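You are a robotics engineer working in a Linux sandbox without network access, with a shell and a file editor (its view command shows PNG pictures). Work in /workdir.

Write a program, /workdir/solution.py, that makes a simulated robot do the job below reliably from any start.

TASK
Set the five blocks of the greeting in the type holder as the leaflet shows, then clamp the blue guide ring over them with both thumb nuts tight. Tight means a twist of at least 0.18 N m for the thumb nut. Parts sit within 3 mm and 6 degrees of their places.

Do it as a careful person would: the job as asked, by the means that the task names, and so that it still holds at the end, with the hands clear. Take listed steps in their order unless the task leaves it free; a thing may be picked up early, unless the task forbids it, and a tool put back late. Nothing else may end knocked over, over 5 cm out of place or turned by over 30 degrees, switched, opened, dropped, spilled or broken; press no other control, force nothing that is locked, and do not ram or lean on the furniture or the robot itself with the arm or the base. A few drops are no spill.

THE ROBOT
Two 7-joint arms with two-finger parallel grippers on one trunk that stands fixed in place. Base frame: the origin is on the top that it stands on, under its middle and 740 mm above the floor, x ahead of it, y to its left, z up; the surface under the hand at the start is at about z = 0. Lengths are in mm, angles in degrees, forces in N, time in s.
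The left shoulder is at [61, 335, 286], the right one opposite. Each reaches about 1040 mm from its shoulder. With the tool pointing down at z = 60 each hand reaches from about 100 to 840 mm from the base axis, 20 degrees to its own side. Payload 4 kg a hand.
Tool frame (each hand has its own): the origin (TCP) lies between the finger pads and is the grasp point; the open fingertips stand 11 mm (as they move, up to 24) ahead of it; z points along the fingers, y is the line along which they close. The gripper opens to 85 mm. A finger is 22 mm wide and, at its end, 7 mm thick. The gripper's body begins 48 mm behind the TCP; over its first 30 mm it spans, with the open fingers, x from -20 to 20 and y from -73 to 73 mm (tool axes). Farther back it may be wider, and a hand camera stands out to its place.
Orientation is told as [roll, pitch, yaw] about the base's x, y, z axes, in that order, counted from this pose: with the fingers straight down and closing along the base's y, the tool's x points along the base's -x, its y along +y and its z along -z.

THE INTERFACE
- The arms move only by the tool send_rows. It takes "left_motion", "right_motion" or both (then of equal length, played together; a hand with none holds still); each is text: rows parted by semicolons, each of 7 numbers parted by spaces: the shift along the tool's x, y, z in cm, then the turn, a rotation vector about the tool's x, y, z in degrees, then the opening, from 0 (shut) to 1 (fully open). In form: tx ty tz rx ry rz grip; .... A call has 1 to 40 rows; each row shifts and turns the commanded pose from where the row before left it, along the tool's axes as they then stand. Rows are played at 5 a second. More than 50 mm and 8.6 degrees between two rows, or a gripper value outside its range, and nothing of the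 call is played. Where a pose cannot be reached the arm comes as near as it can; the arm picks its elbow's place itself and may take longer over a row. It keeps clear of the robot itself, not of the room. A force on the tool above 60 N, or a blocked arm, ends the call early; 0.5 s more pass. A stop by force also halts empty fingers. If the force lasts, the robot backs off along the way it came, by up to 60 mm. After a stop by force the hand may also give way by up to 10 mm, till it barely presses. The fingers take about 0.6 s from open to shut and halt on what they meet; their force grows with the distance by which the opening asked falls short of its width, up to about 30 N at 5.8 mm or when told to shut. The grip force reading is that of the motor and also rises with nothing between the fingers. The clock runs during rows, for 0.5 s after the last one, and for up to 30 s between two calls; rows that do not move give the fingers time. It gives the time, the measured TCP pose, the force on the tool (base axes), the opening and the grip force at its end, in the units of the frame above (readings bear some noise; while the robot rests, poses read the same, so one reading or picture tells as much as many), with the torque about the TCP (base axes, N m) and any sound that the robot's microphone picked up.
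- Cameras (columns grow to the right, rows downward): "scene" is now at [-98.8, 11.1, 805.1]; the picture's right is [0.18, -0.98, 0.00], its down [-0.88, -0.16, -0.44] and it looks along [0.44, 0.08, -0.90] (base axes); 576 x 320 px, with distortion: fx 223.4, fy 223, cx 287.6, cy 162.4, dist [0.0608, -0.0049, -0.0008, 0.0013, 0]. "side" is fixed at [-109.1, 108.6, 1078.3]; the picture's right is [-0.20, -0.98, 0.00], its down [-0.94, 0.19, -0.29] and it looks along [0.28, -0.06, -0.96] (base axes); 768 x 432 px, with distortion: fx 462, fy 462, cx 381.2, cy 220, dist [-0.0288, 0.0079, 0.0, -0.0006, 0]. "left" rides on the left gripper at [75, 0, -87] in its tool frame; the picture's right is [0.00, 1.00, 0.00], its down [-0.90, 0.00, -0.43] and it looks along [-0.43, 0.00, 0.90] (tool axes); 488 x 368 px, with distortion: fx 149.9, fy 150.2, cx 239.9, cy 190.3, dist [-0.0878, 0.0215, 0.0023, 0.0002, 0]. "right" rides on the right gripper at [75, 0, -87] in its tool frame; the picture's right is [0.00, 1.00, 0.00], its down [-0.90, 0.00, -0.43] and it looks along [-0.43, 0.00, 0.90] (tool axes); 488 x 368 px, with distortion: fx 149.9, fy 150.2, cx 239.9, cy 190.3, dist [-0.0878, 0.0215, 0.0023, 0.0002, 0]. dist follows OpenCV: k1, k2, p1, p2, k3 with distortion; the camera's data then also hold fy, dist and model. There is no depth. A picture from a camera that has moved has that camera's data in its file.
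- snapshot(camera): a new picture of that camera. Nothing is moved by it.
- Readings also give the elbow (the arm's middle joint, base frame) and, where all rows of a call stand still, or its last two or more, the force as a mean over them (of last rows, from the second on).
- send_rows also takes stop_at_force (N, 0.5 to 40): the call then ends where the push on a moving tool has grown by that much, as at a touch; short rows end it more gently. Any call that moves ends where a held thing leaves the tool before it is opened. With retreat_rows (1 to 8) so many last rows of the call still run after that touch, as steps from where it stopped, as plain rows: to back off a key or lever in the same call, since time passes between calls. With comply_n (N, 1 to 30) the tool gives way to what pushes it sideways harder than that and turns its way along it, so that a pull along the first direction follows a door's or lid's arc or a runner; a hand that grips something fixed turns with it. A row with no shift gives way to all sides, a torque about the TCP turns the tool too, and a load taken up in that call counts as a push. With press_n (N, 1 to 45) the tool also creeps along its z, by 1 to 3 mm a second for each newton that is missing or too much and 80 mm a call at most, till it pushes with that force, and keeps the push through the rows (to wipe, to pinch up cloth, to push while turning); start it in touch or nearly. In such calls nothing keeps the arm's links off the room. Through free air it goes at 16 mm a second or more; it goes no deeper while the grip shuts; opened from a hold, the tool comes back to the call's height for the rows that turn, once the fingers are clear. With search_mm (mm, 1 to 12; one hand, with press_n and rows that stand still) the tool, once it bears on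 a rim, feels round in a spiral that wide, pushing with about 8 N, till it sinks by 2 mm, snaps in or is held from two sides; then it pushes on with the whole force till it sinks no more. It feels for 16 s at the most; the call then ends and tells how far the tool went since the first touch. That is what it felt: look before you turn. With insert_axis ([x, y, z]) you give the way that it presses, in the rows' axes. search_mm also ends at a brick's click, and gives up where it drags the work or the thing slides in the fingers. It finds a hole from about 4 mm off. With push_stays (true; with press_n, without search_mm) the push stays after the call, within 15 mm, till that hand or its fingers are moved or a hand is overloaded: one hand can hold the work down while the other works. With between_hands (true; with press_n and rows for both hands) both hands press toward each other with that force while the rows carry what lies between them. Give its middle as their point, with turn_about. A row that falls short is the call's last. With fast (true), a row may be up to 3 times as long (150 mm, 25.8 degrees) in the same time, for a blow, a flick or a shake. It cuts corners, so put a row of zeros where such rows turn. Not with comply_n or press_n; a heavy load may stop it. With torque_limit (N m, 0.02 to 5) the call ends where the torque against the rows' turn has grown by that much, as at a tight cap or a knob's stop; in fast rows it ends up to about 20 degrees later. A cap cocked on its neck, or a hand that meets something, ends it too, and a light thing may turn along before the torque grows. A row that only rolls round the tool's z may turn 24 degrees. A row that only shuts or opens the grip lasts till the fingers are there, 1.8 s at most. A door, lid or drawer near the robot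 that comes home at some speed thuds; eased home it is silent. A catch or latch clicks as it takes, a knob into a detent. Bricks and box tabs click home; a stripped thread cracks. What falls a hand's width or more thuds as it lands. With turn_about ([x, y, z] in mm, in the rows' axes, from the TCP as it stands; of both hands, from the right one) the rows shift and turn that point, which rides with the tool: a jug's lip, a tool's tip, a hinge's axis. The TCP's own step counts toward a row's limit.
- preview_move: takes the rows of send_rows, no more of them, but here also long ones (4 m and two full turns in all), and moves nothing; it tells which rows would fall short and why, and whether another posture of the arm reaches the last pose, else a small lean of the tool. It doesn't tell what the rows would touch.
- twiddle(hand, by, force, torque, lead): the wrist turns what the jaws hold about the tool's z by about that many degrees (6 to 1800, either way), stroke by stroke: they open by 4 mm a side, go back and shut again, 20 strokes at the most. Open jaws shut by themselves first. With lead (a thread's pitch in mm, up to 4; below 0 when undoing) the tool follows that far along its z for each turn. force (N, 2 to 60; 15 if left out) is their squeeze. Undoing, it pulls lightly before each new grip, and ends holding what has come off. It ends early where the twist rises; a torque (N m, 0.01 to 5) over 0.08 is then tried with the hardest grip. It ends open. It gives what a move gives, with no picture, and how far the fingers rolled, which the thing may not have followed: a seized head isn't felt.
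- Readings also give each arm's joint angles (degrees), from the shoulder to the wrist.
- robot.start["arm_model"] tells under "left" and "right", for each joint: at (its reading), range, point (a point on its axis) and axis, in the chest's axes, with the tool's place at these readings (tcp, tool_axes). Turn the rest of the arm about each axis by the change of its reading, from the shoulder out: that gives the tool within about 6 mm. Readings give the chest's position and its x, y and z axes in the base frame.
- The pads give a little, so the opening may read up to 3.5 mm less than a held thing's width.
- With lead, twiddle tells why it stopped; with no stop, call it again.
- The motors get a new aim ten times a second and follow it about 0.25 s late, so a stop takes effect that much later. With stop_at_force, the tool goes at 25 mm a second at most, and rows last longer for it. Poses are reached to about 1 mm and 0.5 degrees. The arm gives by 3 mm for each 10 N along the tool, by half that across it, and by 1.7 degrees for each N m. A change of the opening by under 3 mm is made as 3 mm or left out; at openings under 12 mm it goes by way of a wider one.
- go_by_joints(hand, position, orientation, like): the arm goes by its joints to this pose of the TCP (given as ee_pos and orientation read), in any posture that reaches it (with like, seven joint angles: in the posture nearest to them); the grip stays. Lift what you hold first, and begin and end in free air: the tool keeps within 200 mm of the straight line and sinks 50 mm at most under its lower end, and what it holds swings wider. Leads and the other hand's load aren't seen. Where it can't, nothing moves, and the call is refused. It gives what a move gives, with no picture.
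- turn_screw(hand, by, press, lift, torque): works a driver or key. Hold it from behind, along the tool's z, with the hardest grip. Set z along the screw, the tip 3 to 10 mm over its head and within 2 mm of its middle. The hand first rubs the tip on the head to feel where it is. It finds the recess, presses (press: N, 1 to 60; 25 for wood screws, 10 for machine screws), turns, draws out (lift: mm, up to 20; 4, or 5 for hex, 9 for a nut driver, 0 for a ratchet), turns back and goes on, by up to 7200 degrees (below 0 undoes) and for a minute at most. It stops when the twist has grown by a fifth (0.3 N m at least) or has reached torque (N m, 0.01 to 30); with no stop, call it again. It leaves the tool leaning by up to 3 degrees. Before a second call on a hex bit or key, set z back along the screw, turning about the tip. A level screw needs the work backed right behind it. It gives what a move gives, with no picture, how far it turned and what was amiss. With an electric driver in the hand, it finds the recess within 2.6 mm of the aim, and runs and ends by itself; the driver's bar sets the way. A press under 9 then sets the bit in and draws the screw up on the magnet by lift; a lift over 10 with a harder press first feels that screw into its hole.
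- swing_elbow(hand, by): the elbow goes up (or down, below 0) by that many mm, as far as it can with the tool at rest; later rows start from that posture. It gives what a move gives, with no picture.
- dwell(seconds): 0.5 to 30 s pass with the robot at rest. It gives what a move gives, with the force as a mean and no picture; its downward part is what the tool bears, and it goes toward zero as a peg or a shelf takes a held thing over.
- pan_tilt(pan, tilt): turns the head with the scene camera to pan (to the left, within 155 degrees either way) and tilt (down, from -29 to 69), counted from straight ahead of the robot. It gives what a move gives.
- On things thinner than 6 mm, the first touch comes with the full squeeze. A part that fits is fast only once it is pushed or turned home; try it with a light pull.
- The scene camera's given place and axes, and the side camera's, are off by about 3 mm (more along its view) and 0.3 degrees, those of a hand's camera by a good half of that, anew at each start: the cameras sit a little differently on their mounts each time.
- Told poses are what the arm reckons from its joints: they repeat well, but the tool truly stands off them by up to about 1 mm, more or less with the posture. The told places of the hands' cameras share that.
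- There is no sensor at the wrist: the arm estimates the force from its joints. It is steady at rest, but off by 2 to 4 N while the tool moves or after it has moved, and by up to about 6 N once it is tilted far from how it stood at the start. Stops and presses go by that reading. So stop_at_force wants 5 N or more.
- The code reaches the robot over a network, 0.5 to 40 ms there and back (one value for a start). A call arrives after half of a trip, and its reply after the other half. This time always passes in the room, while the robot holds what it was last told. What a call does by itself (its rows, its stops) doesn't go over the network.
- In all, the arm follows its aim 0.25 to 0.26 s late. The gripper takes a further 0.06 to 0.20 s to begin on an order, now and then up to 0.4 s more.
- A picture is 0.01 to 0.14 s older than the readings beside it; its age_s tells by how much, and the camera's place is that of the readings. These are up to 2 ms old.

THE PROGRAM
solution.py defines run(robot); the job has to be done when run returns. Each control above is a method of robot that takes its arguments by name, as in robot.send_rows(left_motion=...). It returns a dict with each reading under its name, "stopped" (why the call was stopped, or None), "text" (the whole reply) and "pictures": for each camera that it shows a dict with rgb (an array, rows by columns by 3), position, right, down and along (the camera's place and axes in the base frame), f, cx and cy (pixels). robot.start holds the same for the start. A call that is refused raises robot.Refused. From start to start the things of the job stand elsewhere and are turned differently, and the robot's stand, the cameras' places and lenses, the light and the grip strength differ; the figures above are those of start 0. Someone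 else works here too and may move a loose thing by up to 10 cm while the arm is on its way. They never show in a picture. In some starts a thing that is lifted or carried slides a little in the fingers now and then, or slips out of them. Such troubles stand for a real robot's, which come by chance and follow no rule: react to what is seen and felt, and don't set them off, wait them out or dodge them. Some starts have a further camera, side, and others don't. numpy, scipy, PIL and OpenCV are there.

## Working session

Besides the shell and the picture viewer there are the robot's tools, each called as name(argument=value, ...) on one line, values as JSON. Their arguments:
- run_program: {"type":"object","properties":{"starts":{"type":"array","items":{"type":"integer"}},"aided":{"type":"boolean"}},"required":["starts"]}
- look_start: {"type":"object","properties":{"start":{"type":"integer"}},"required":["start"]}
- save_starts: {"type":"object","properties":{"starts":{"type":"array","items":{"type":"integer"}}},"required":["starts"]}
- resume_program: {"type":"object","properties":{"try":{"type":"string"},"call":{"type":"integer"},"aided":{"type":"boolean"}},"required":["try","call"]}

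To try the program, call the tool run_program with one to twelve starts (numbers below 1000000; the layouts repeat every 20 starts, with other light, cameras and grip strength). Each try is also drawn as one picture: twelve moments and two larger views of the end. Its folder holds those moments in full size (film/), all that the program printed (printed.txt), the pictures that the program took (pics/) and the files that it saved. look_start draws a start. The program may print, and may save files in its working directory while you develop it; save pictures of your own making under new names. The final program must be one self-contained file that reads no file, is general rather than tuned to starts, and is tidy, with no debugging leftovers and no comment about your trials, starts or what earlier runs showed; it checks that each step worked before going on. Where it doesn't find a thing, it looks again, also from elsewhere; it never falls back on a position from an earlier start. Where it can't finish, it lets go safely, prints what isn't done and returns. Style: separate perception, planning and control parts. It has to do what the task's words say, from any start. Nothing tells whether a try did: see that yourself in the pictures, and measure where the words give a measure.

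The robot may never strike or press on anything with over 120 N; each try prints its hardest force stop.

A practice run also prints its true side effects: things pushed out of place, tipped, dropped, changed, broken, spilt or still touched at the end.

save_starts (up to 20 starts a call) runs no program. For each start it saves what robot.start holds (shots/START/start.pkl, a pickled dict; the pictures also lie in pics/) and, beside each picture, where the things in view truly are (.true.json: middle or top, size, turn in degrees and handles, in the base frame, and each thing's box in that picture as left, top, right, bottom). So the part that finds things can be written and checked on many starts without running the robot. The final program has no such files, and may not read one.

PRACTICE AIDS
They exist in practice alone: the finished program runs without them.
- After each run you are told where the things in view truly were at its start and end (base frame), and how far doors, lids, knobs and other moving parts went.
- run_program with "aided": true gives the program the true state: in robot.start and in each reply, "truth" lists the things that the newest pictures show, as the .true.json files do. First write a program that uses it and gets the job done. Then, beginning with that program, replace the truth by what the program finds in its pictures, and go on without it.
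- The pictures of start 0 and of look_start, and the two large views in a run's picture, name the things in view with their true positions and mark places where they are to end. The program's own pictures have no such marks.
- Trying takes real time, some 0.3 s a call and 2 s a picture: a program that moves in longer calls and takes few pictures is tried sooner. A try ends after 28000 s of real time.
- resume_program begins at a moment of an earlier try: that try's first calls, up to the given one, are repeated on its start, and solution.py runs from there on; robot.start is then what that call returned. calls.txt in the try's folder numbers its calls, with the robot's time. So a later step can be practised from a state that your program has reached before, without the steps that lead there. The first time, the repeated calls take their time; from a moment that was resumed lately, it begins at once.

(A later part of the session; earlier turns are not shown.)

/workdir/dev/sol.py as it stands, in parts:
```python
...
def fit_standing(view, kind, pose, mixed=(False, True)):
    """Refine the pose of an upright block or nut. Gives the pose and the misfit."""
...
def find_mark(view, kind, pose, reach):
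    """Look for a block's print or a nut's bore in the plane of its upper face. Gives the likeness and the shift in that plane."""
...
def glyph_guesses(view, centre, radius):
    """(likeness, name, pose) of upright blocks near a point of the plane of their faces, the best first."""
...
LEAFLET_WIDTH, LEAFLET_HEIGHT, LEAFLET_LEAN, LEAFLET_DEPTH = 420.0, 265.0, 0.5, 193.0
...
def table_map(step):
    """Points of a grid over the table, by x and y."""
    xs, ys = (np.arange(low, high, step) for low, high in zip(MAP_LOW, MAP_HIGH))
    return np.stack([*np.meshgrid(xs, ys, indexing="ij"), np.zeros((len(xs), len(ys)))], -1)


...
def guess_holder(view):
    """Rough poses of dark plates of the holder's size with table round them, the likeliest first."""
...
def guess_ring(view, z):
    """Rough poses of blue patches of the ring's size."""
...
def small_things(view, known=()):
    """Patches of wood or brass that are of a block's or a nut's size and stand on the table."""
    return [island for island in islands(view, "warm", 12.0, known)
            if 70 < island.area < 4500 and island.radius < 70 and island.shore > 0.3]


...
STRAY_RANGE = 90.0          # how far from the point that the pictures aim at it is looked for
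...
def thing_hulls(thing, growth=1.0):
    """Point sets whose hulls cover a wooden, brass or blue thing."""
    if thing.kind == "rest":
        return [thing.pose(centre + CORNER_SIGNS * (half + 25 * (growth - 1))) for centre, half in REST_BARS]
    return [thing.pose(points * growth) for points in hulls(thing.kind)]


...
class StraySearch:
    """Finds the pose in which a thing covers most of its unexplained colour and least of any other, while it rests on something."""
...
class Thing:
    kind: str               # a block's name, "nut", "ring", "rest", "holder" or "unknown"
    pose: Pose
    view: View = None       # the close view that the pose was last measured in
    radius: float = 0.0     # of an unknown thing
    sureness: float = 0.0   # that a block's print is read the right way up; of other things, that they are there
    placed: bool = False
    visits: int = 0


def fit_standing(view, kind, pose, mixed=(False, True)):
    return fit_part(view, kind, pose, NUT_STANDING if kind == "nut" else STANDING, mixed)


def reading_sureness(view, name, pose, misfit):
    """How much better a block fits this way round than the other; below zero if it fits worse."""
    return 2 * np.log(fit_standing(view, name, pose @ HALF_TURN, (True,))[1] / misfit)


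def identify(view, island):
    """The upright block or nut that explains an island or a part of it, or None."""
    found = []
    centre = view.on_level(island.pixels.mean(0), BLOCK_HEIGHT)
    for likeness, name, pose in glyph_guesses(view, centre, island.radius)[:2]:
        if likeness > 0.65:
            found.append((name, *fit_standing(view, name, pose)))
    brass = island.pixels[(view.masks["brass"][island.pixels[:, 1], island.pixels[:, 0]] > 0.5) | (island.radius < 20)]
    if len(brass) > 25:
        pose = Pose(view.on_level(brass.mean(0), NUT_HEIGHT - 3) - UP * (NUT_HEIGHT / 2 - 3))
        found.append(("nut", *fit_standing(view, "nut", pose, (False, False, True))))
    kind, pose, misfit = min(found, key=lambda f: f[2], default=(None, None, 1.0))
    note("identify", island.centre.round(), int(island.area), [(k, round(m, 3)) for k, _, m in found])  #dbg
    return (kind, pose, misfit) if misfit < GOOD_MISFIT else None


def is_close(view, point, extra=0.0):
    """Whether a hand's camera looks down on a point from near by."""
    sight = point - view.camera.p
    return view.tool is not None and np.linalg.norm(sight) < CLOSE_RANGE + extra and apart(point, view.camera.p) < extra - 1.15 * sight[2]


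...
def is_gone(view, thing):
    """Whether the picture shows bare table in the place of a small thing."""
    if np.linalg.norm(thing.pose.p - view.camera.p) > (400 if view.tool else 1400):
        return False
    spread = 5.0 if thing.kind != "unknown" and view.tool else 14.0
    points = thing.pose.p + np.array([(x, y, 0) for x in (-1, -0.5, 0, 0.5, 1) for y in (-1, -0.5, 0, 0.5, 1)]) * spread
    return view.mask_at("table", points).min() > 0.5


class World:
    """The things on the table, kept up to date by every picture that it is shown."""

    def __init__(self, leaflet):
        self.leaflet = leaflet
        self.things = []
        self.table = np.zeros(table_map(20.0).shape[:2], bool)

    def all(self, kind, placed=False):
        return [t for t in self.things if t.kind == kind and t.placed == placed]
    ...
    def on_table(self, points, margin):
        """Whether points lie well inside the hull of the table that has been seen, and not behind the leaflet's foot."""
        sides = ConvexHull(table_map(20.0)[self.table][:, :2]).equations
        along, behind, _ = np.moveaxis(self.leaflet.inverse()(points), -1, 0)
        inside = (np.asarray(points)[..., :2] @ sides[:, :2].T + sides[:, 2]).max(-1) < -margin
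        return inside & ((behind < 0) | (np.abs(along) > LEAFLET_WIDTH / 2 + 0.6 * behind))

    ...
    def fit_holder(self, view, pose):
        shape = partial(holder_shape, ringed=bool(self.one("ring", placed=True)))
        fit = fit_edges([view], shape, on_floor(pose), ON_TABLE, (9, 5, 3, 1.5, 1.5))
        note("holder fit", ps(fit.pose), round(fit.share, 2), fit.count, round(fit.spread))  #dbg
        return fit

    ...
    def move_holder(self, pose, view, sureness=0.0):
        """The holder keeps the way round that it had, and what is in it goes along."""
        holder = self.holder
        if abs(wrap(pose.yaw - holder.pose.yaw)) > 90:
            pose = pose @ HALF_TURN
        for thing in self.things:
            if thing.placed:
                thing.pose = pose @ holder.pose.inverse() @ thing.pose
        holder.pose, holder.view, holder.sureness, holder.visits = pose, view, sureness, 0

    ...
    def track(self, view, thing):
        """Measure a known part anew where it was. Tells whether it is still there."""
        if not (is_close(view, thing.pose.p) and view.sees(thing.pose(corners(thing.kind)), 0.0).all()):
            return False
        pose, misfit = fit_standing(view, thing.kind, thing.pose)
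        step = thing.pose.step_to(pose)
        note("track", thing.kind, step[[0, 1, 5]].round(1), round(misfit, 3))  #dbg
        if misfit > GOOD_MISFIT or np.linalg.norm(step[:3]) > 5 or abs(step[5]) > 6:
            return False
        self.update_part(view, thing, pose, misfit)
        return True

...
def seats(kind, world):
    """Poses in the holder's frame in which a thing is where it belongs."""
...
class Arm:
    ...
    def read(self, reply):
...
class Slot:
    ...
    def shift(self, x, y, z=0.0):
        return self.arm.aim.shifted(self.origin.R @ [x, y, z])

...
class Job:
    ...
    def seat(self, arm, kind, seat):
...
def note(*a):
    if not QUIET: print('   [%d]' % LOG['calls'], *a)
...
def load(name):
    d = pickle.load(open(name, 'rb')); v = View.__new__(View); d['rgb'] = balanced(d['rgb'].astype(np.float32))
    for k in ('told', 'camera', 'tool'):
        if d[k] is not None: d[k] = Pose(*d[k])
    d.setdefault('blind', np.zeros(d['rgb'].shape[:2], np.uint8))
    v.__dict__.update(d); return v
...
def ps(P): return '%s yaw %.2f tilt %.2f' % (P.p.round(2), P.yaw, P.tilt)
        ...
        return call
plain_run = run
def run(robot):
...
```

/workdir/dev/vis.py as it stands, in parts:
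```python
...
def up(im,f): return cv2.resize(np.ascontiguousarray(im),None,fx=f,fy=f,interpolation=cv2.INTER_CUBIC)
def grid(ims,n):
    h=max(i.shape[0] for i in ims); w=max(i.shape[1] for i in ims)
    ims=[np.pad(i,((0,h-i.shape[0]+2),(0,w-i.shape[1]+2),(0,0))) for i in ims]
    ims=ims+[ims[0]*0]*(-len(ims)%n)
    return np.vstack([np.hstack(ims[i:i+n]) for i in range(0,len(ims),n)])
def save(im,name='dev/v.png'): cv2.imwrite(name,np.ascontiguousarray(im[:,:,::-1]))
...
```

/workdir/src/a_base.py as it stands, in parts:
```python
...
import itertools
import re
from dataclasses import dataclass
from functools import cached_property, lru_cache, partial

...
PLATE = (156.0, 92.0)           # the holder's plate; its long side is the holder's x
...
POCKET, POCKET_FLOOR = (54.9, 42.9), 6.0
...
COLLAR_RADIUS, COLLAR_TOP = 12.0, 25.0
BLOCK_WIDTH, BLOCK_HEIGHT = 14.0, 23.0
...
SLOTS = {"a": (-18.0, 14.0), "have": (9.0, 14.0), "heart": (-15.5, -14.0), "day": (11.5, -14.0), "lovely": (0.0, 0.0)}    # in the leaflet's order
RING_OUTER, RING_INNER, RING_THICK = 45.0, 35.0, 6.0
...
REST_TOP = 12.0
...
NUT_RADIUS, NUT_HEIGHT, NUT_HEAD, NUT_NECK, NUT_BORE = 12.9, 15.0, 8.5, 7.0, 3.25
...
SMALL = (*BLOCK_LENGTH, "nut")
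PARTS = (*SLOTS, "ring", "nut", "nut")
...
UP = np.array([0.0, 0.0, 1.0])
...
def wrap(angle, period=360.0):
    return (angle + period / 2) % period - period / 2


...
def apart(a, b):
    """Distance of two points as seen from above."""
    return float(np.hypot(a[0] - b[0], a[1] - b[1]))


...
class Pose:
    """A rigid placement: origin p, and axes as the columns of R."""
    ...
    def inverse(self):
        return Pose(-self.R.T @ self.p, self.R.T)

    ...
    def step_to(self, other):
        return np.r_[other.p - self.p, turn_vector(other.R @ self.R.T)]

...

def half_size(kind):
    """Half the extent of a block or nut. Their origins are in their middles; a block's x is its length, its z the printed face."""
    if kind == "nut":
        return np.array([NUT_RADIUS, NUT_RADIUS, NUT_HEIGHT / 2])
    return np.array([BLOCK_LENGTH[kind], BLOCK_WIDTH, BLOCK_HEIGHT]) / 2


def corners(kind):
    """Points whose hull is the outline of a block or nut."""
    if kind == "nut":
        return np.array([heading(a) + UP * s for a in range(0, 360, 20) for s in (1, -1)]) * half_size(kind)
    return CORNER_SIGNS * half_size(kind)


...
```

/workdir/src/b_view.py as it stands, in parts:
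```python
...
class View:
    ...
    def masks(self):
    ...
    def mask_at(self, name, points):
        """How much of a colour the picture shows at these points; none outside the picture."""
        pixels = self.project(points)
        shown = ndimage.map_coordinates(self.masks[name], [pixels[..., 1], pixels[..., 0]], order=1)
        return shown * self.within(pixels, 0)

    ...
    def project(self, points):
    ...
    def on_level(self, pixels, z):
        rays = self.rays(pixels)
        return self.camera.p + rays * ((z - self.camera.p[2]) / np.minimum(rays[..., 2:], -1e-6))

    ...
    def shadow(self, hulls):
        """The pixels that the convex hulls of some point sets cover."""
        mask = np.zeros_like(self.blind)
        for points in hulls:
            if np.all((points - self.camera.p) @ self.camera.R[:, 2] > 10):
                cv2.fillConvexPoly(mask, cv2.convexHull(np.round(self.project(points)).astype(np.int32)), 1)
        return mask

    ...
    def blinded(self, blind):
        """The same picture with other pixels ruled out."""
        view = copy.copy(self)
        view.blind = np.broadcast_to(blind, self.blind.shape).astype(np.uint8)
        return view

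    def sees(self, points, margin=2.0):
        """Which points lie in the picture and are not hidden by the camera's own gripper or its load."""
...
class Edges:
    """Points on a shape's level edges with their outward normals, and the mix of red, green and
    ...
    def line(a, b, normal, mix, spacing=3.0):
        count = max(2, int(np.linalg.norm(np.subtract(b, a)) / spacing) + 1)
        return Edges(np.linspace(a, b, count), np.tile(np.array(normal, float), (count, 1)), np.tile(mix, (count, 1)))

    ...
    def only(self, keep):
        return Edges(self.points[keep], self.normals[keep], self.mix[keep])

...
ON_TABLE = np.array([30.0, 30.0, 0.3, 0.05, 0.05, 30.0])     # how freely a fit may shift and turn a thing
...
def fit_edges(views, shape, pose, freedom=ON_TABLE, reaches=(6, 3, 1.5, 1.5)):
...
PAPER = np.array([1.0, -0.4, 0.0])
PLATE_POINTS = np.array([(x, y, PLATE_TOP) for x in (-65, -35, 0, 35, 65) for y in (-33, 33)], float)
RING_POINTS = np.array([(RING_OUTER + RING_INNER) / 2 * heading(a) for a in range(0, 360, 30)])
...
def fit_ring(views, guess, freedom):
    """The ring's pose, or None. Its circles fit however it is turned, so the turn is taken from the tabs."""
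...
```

```bash
cd /workdir && grep -h "STOP" runs/01*/printed.txt | sed 's/^ *\[[0-9]*\] //' | sed 's/[0-9.]\+/N/g' | sort | uniq -c | sort -rn | head -20; grep -h "twist" runs/0*/printed.txt | cut -c1-330 | sort | uniq -c | sort -rn | head -20; python3 --version; python3 -c "import scipy; print(scipy.__version__)"
```

```text
     14 STOP the twist at the wrist rose to the torque asked for
      5 STOP stopped in row N (left hand): the held thing left the tool; the commanded pose is now the measured one
      4 STOP stopped in row N (right hand): the held thing left the tool; the commanded pose is now the measured one
      1 STOP it turns too hard, or the strokes slip, at about N N m
      1 tw       [264.2  49.1  59. ] err [0. 0. 0. 0. 0. 0.] F [ 0.9 -0.8 -0.6] w 38.4 0.0 q [ -6.5 -26.2] the twist at the wrist rose to the torque asked for 240.0
      1 ['t: 240.0', 'left_ee_pos: [525.9, 464.9, 289.4]'] stopped: the twist at the wrist rose to the torque asked for [] [0.14, 0.08, 0.05]
      1 TORQUE 0.3 [330.  231.6  60.2] [([329.0, 232.0, 38.0], 124.0)] ['fingers rolled: 60.0', 'strokes: 3', 'stopped: the twist at the wrist rose to the torque asked for']
      1 TORQUE 0.3 [330.  231.4  59.9] [([329.0, 232.0, 38.0], 123.0)] ['fingers rolled: 113.0', 'strokes: 4', 'stopped: the twist at the wrist rose to the torque asked for']
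      1 TORQUE 0.2 [329.6 231.2  60.4] [([329.0, 232.0, 38.0], 129.0)] ['fingers rolled: 2.0', 'strokes: 2', 'stopped: the twist at the wrist rose to the torque asked for']
      1 TORQUE 0.12 [329.6 231.4  60.5] [([329.0, 232.0, 38.0], 133.0)] ['fingers rolled: 360.0', 'strokes: 5', 'stopped: the twist at the wrist rose to the torque asked for']
      1    [540] STOP the twist at the wrist rose to the torque asked for
      1    [498] STOP the twist at the wrist rose to the torque asked for
      1    [430] STOP the twist at the wrist rose to the torque asked for
      1    [364] STOP the twist at the wrist rose to the torque asked for
      1    [337] STOP the twist at the wrist rose to the torque asked for
      1    [335] STOP the twist at the wrist rose to the torque asked for
      1    [333] STOP the twist at the wrist rose to the torque asked for
      1    [331] STOP the twist at the wrist rose to the torque asked for
      1    [330] STOP the twist at the wrist rose to the torque asked for
      1    [298] STOP the twist at the wrist rose to the torque asked for
      1    [277] STOP the twist at the wrist rose to the torque asked for
      1    [273] twiddle the twist at the wrist rose to the torque asked for 3.3 39.2 683.6
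      1    [273] STOP the twist at the wrist rose to the torque asked for
      1    [246] twiddle the twist at the wrist rose to the torque asked for 0.7 38.4 464.8
Python 3.13.15
1.16.1
```

```bash
cd /workdir && cat dev/vis.py | head -30; cat > dev/t19.py <<'E'
from sol import *
from vis import *
import glob
ims=[]
for run in ('016_start9','016_start7','013_start2','016_start16'):
    fs=sorted(glob.glob(f'runs/{run}/v*.pkl'))
    for f in fs[len(fs)//2:]:
        v=load(f); t=[t for t in v.truth if 'holder' in t['name']]
        if not t or apart(t[0]['centre'],v.camera.p)>80: continue
        u,w=v.project(np.array(t[0]['centre'],float)).astype(int); h=100
        for im in (v.rgb*1.25, v.rgb*1.25*(1-v.masks['print'][...,None])+[255,0,255]*v.masks['print'][...,None]):
            ims.append(up(np.clip(np.pad(im,((400,400),(400,400),(0,0))),0,255).astype(np.uint8)[w+400-h:w+400+h,u+400-h:u+400+h],1.7))
        break
save(grid(ims,4))
E
cat src/a_base.py src/b_view.py src/c_block.py src/d_*.py dev/dbg.py | sed 's/^plain_run = run/plain_run = None/' > dev/sol.py; python3 dev/t19.py
```

```text
import pickle,numpy as np,cv2
np.set_printoptions(suppress=True, linewidth=200, precision=2)
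def L(p): return pickle.load(open(p,'rb'))
def up(im,f): return cv2.resize(np.ascontiguousarray(im),None,fx=f,fy=f,interpolation=cv2.INTER_CUBIC)
def grid(ims,n):
    h=max(i.shape[0] for i in ims); w=max(i.shape[1] for i in ims)
    ims=[np.pad(i,((0,h-i.shape[0]+2),(0,w-i.shape[1]+2),(0,0))) for i in ims]
    ims=ims+[ims[0]*0]*(-len(ims)%n)
    return np.vstack([np.hstack(ims[i:i+n]) for i in range(0,len(ims),n)])
def save(im,name='dev/v.png'): cv2.imwrite(name,np.ascontiguousarray(im[:,:,::-1]))
def proj(d,P):
    Q=(np.asarray(P,float)-d['position'])@np.array([d['right'],d['down'],d['along']]).T
    x,y=Q[...,0]/Q[...,2],Q[...,1]/Q[...,2]; k1,k2,p1,p2,k3=d['dist']; r=x*x+y*y; g=1+k1*r+k2*r*r+k3*r**3
    return np.stack([d['cx']+d['f']*(x*g+2*p1*x*y+p2*(r+2*x*x)), d['cy']+d['fy']*(y*g+p1*(r+2*y*y)+2*p2*x*y)],-1)
def ortho(d,c,yaw,w,h,z,res):
    a=np.radians(yaw); U,V=np.meshgrid(np.arange(-w/2,w/2,res)+res/2,-(np.arange(-h/2,h/2,res)+res/2))
    P=np.stack([c[0]+U*np.cos(a)-V*np.sin(a),c[1]+U*np.sin(a)+V*np.cos(a),U*0+z],-1)
    m=proj(d,P).astype(np.float32); return cv2.remap(d['rgb'],m[...,0],m[...,1],cv2.INTER_CUBIC)
```

View /workdir/dev/v.png

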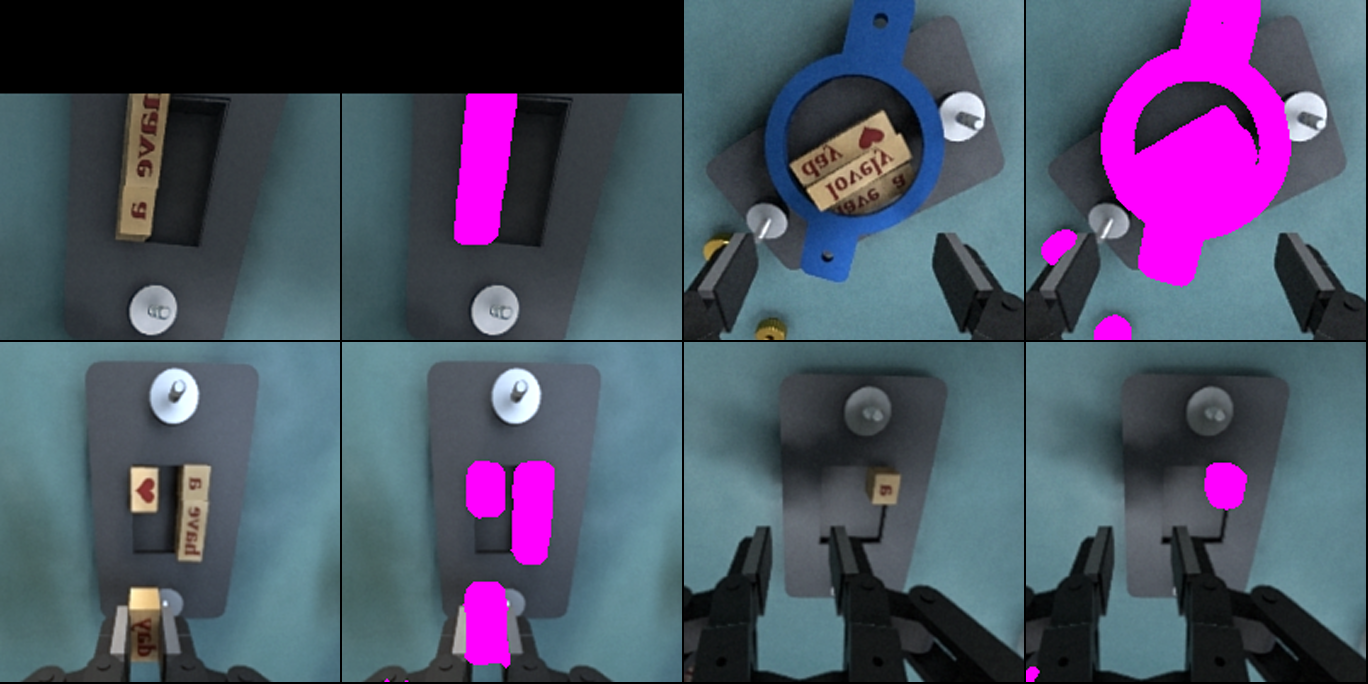

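```bash
cd /workdir && cat > src/e_world.py <<'E'
# ======================================================================================
# Perception: what is known to be where
# ======================================================================================

CLOSE_RANGE = 235.0         # from farther than this a small thing is noted but not told apart
GOOD_MISFIT = 0.15
SEAT_TOLERANCE = 2.2
RING_FREEDOM = np.array([30.0, 30.0, 10.0, 3.0, 3.0, 30.0])
REST_POINTS = np.array([(x, y, REST_TOP) for x in (26, -26) for y in range(-45, 46, 5)], float)
HALF_TURN = Pose.level((0, 0, 0), 180.0)


@dataclass(eq=False)
class Thing:
    kind: str               # a block's name, "nut", "ring", "rest", "holder" or "unknown"
    pose: Pose
    view: View = None       # the close view that the pose was last measured in; without one the thing is only a hint
    radius: float = 0.0     # of an unknown thing
    sureness: float = 0.0   # that a block's print is read the right way up; of other things, that they are there
    placed: bool = False
    astray: bool = False    # it may lie anyhow, so that one picture doesn't tell its pose
    visits: int = 0

    def doubt(self):
        self.view, self.placed, self.astray, self.visits = None, False, True, 0


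def reading_sureness(view, name, pose, misfit):
    """How much better a block fits this way round than the other; below zero if it fits worse."""
    return 2 * np.log(fit_standing(view, name, pose @ HALF_TURN, (True,))[1] / misfit)


def identify(view, island):
    """The upright block or nut that explains an island or a part of it, or None."""
    found = []
    centre = view.on_level(island.pixels.mean(0), BLOCK_HEIGHT)
    for likeness, name, pose in glyph_guesses(view, centre, island.radius)[:2]:
        if likeness > 0.65:
            found.append((name, *fit_standing(view, name, pose)))
    brass = island.pixels[(view.masks["brass"][island.pixels[:, 1], island.pixels[:, 0]] > 0.5) | (island.radius < 20)]
    if len(brass) > 25:
        pose = Pose(view.on_level(brass.mean(0), NUT_HEIGHT - 3) - UP * (NUT_HEIGHT / 2 - 3))
        found.append(("nut", *fit_standing(view, "nut", pose, (False, False, True))))
    kind, pose, misfit = min(found, key=lambda f: f[2], default=(None, None, 1.0))
    note("identify", island.centre.round(), int(island.area), [(k, round(m, 3)) for k, _, m in found])  #dbg
    return (kind, pose, misfit) if misfit < GOOD_MISFIT else None


def is_close(view, point, extra=0.0):
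    """Whether a hand's camera looks down on a point from near by."""
    sight = point - view.camera.p
    return view.tool is not None and np.linalg.norm(sight) < CLOSE_RANGE + extra and apart(point, view.camera.p) < extra - 1.15 * sight[2]


def level_at(pose, z):
    return Pose.level((*pose.p[:2], z), pose.yaw)


def level_ring(views, pose):
    """For a ring that lies about level on the table or on its rest, the exact pose; else None."""
    z = min((RING_THICK, REST_TOP + RING_THICK), key=lambda height: abs(height - pose.p[2]))
    if pose.tilt > 3.5 or abs(pose.p[2] - z) > 3.5:
        return None
    return fit_edges(views, ring_shape, level_at(pose, z), ON_TABLE, (3, 1.5, 1.5)).pose


def upper_face(kind):
    if kind == "ring":
        return RING_POINTS
    return corners(kind)[corners(kind)[:, 2] > 0] * [0.7, 0.7, 1.0]


def is_gone(view, thing):
    """Whether the picture shows bare table in the place of a small thing."""
    if np.linalg.norm(thing.pose.p - view.camera.p) > (400 if view.tool else 1400):
        return False
    spread = 5.0 if thing.kind != "unknown" and view.tool else 14.0
    points = thing.pose.p + np.array([(x, y, 0) for x in (-1, -0.5, 0, 0.5, 1) for y in (-1, -0.5, 0, 0.5, 1)]) * spread
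    return view.mask_at("table", points).min() > 0.5


def has_left(views, thing):
    """Whether the pictures show neither a part's upper face nor another part over it."""
    points = thing.pose(upper_face(thing.kind))
    shown = np.concatenate([view.mask_at("print", points)[view.sees(points)] for view in views])
    return shown.size > 0 and shown.mean() < 0.85


def sits_at(views, kind, pose):
    """Whether the pictures show a block or the ring in just this pose."""
    if kind == "ring":
        found = fit_ring(views, pose, RING_FREEDOM)
        return found is not None and np.linalg.norm(pose.step_to(found) / [1, 1, 1, 1.3, 1.3, 1.3]) < SEAT_TOLERANCE
    marks = [find_mark(view, kind, pose, 4.0) for view in views if view.sees(pose(upper_face(kind))).all()]
    note("sits", kind, [(round(likeness, 2), shift[:2].round(1).tolist()) for likeness, shift in marks])  #dbg
    return bool(marks) and all(likeness > 0.65 and np.linalg.norm(shift) < SEAT_TOLERANCE for likeness, shift in marks)


class World:
    """The things on the table, kept up to date by every picture that it is shown."""

    def __init__(self, leaflet):
        self.leaflet = leaflet
        self.things = []
        self.table = np.zeros(table_map(20.0).shape[:2], bool)

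    def all(self, kind, placed=False):
        return [t for t in self.things if t.kind == kind and t.placed == placed]

    def one(self, kind, placed=False):
        return next(iter(self.all(kind, placed)), None)

    @property
    def holder(self):
        return self.one("holder")

    @property
    def to_do(self):
        return list((Counter(PARTS) - Counter(t.kind for t in self.things if t.placed)).elements())

    @property
    def missing(self):
        """The kinds of the things that are not accounted for."""
        return list((Counter(("holder", *PARTS)) - Counter(t.kind for t in self.things if t.placed or t.view)).elements())

    @property
    def fallen(self):
        """Strays that have not been measured yet."""
        return [t for t in self.things if t.astray and t.view is None]

    @property
    def is_clamped(self):
        return self.one("nut", placed=True) is not None

    def forget(self, things):
        self.things = [t for t in self.things if t not in things]

    def replace(self, thing):
        self.forget([t for t in self.things if t.kind == thing.kind])
        self.things.append(thing)

    def on_table(self, points, margin):
        """Whether points lie well inside the hull of the table that has been seen, and not behind the leaflet's foot."""
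        sides = ConvexHull(table_map(20.0)[self.table][:, :2]).equations
        along, behind, _ = np.moveaxis(self.leaflet.inverse()(points), -1, 0)
        inside = (np.asarray(points)[..., :2] @ sides[:, :2].T + sides[:, 2]).max(-1) < -margin
        return inside & ((behind < 0) | (np.abs(along) > LEAFLET_WIDTH / 2 + 0.6 * behind))

    def observe_table(self, view):
        self.table |= ndimage.binary_opening(view.mask_at("table", table_map(20.0)) > 0.9, np.ones((3, 3)))

    def observe(self, view, held=None):
        self.observe_table(view)
        if view.tool is not None:
            self.observe_leaflet(view)
        self.observe_holder(view)
        if held != "ring" and not self.one("ring", placed=True):
            self.observe_ring(view)
        self.observe_small_things(view)

    def observe_leaflet(self, view):
        def foot(eye):
            edges = Edges.line((15 - LEAFLET_WIDTH / 2, 0, 0), (LEAFLET_WIDTH / 2 - 15, 0, 0), (0, -1, 0), PAPER, 5.0)
            return edges.only(np.linalg.norm(edges.points - eye, axis=1) < 300)

        if len(foot(self.leaflet.inverse()(view.camera.p)).points) > 30:
            fit = fit_edges([view], foot, self.leaflet, np.array([10.0, 10.0, 0.01, 0.01, 0.01, 1.0]))
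            if fit.share > 0.7 and fit.count > 25:
                self.leaflet = fit.pose

    def fit_holder(self, view, pose):
        shape = partial(holder_shape, ringed=bool(self.one("ring", placed=True)))
        fit = fit_edges([view.blinded(view.blind + view.masks["print"])], shape, level_at(pose, 0.0), ON_TABLE, (9, 5, 3, 1.5, 1.5))
        note("holder fit", ps(fit.pose), round(fit.share, 2), fit.count, round(fit.spread))  #dbg
        return fit

    def observe_holder(self, view):
        holder = self.holder
        if holder and is_close(view, holder.pose.p, 30.0) and view.sees(holder.pose(PLATE_POINTS)).sum() > 2:
            fit = self.fit_holder(view, holder.pose)
            if fit.is_sure:
                self.move_holder(fit.pose, view)
            if fit.share > 0.6:
                return
            holder.view, holder.sureness = None, 0.0
        elif holder and view.mask_at("table", holder.pose(PLATE_POINTS)).mean() > 0.45:
            holder.view, holder.sureness = None, 0.0
        elif holder and holder.view:
            return
        for guess, score in guess_holder(view):
            fit = self.fit_holder(view, guess) if is_close(view, guess.p, 30.0) else None
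            sure = fit is not None and fit.is_sure
            elsewhere = holder is None or apart(guess.p, holder.pose.p) > 12 and score > holder.sureness
            if sure or elsewhere and score > 1.33:
                if holder is None:
                    self.things.append(Thing("holder", guess))
                self.move_holder(fit.pose if sure else guess, view if sure else None, score)
                return

    def move_holder(self, pose, view, sureness=0.0):
        """The holder keeps the way round that it had, and what is in it goes along."""
        holder = self.holder
        if abs(wrap(pose.yaw - holder.pose.yaw)) > 90:
            pose = pose @ HALF_TURN
        for thing in self.things:
            if thing.placed:
                thing.pose = pose @ holder.pose.inverse() @ thing.pose
        holder.pose, holder.view, holder.sureness, holder.visits = pose, view, sureness, 0

    def observe_ring(self, view):
        ring = self.one("ring")
        guesses = [guess for guess in guess_ring(view, REST_TOP + RING_THICK) if self.on_table(guess.p, 30.0)]
        if ring and ring.astray:
            if ring.view is None and guesses and apart(ring.pose.p, guesses[0].p) > 60:
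                ring.pose = guesses[0]
            return
        shown = ring is not None and view.sees(ring.pose(RING_POINTS)).mean() > 0.6
        if shown and view.mask_at("table", ring.pose(RING_POINTS)).mean() > 0.5:
            self.forget([ring])
            ring, shown = None, False
        for guess in ([ring.pose] if shown else []) + guesses:
            pose = is_close(view, guess.p, 30.0) and fit_ring([view], guess, RING_FREEDOM)
            pose = pose and level_ring([view], pose)
            if pose:
                self.move_ring(view, Thing("ring", pose, view))
                return
        if guesses and (ring is None or shown and apart(ring.pose.p, guesses[0].p) > 25):
            self.move_ring(view, Thing("ring", guesses[0]))

    def move_ring(self, view, ring):
        """The rest is known from the ring that lies on it."""
        def wood_at(pose):
            return view.mask_at("warm", pose(REST_POINTS)).mean()

        self.replace(ring)
        rest, under = self.one("rest"), level_at(ring.pose, 0.0)
        if rest is None or wood_at(under) > max(wood_at(rest.pose), 0.3):
            self.replace(Thing("rest", under))

    def observe_small_things(self, view):
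        small = [t for t in self.things if t.kind in SMALL + ("unknown",)]
        self.forget([t for t in small if not t.placed and t not in self.fallen and is_gone(view, t)])
        known = self.all("rest") + [t for t in self.things if t.kind in SMALL and (t.placed or t.astray or self.track(view, t))]
        for _ in range(3):
            count = len(known)
            for island in small_things(view, [points for thing in known for points in thing_hulls(thing, 1.15)]):
                if not self.on_table(island.centre, 15.0) or not island.whole:
                    continue
                found = identify(view, island) if is_close(view, island.centre) else None
                if found and all(thing.kind != found[0] for thing in self.fallen):
                    known.append(self.add_part(view, *found))
                elif view.tool is None or is_close(view, island.centre, 70.0):
                    self.add_unknown(view, island)
            if len(known) == count:
                break

    def track(self, view, thing):
        """Measure a known part anew where it was. Tells whether it is still there."""
        if not (is_close(view, thing.pose.p) and view.sees(thing.pose(corners(thing.kind)), 0.0).all()):
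            return False
        pose, misfit = fit_standing(view, thing.kind, thing.pose)
        step = thing.pose.step_to(pose)
        note("track", thing.kind, step[[0, 1, 5]].round(1), round(misfit, 3))  #dbg
        if misfit > GOOD_MISFIT or np.linalg.norm(step[:3]) > 5 or abs(step[5]) > 6:
            return False
        self.update_part(view, thing, pose, misfit)
        return True

    @staticmethod
    def update_part(view, thing, pose, misfit):
        thing.pose, thing.view, thing.visits = pose, view, 0
        if thing.kind != "nut" and thing.sureness < 2:
            thing.sureness += reading_sureness(view, thing.kind, pose, misfit)
            note("sureness", thing.kind, round(thing.sureness, 2))  #dbg
            if thing.sureness < 0:
                thing.pose, thing.sureness = pose @ HALF_TURN, -thing.sureness

    def add_part(self, view, kind, pose, misfit):
        thing = Thing(kind, pose)
        self.update_part(view, thing, pose, misfit)
        reach = {"unknown": 8 + half_size(kind)[0], **dict.fromkeys(SMALL, 13.0)}
        self.forget([t for t in self.things if not t.placed and apart(t.pose.p, pose.p) < reach.get(t.kind, 0.0)])
        self.forget(self.all(kind) if kind != "nut" else [])
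        self.things.append(thing)
        return thing

    def add_unknown(self, view, island):
        ring = self.one("ring")
        if ring and apart(ring.pose.p, island.centre) < 62 and not is_close(view, island.centre):
            return
        if self.holder and np.all(np.abs(self.holder.pose.inverse()(island.centre)[:2]) < np.array(PLATE) / 2):
            return
        parts = view.shadow([t.pose(corners(t.kind) * 1.3) for t in self.things if t.kind in SMALL])
        if parts[island.pixels[:, 1], island.pixels[:, 0]].mean() > 0.6:
            return
        thing = next((t for t in self.all("unknown") if apart(t.pose.p, island.centre) < 22), None)
        if thing is None:
            self.things.append(Thing("unknown", Pose(island.centre), radius=min(island.radius, 30.0), sureness=island.shore))
            return
        if is_close(view, island.centre):
            thing.pose, thing.radius = Pose(island.centre), min(island.radius, 30.0)
        thing.sureness += island.shore

    def check_placed(self, views):
        """Doubt the parts in the holder that the pictures don't show in their seats."""
        for thing in self.things:
            if thing.placed and not sits_at(views, thing.kind, thing.pose):
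                thing.doubt()

    def free_covered_seats(self):
        """The middle row and the ring have to come off again if a part that goes in before them is not in its seat."""
        for thing in self.things:
            if thing.placed and thing.kind in ("lovely", "ring") and set(self.to_do) & set(PARTS[:PARTS.index(thing.kind)]):
                thing.placed, thing.astray, thing.view = False, True, self.holder.view

    def sort_out(self, views, centre):
        """Account for the missing parts round a point, from pictures taken on all sides of it."""
        near = [t for t in self.things if t.kind in PARTS + ("unknown",) and apart(t.pose.p, centre) < STRAY_RANGE]
        for thing in near:
            measured = thing.view or thing.placed and not self.is_clamped
            if measured and (thing.astray or has_left(views, thing)):
                thing.doubt()
        while thing := self.find_seated(views) or self.find_stray(views, centre):
            hints = [t for t in self.all(thing.kind) + self.all("unknown") if t.view is None]
            self.forget([t for t in hints if t in near or t.astray or t.kind == thing.kind != "nut"])
            self.things.append(thing)
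            note("found", thing.kind, ps(thing.pose), thing.placed, thing.astray)  #dbg
        for thing in self.things:
            if thing.astray and thing.view is views[0] and apart(thing.pose.p, centre) > STRAY_RANGE / 2:
                thing.doubt()

    def find_seated(self, views):
        """A missing block, or the ring, that sits where it belongs; or None."""
        for kind in self.missing if self.holder and self.holder.view in views else ():
            if kind in SEATS and sits_at(views, kind, self.holder.pose @ SEATS[kind]):
                return Thing(kind, self.holder.pose @ SEATS[kind], placed=True)
        return None

    def find_stray(self, views, centre):
        """The missing part that explains most of what no known thing does, or None."""
        known = [t for t in self.things if t.view or t.placed or t.kind in ("holder", "rest")]
        results = {kind: StraySearch(views, kind, centre, known).run() for kind in dict.fromkeys(self.missing) if kind != "holder"}
        if not any(results.values()):
            return None
        kind = max(filter(results.get, results), key=lambda k: results[k][0])
        pose = results[kind][1]
        if kind == "ring":
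            pose = fit_ring(views, pose, RING_FREEDOM) or pose
            level = level_ring(views, pose)
            return Thing(kind, level or pose, views[0], astray=level is None)
        standing = level_at(pose, half_size(kind)[2])
        if pose.tilt < 5 and abs(pose.p[2] - standing.p[2]) < 2.5:
            for thing in (Thing(kind, standing), Thing(kind, standing @ HALF_TURN)):
                if self.track(views[0], thing):
                    return thing
        return Thing(kind, pose, views[0], astray=True)


E
python3 - <<'E'
import re
p='src/a_base.py'; s=open(p).read()
s=s.replace("import re\nfrom dataclasses","import re\nfrom collections import Counter\nfrom dataclasses")
s=s.replace('''def half_size(kind):
    """Half''','''SEATS = {kind: Pose((*slot, POCKET_FLOOR + BLOCK_HEIGHT / 2)) for kind, slot in SLOTS.items()}       # in the holder's frame
SEATS["ring"] = Pose(UP * (COLLAR_TOP + RING_THICK))


def half_size(kind):
    """Half''')
open(p,'w').write(s)
E
```

```text
(no output)
```

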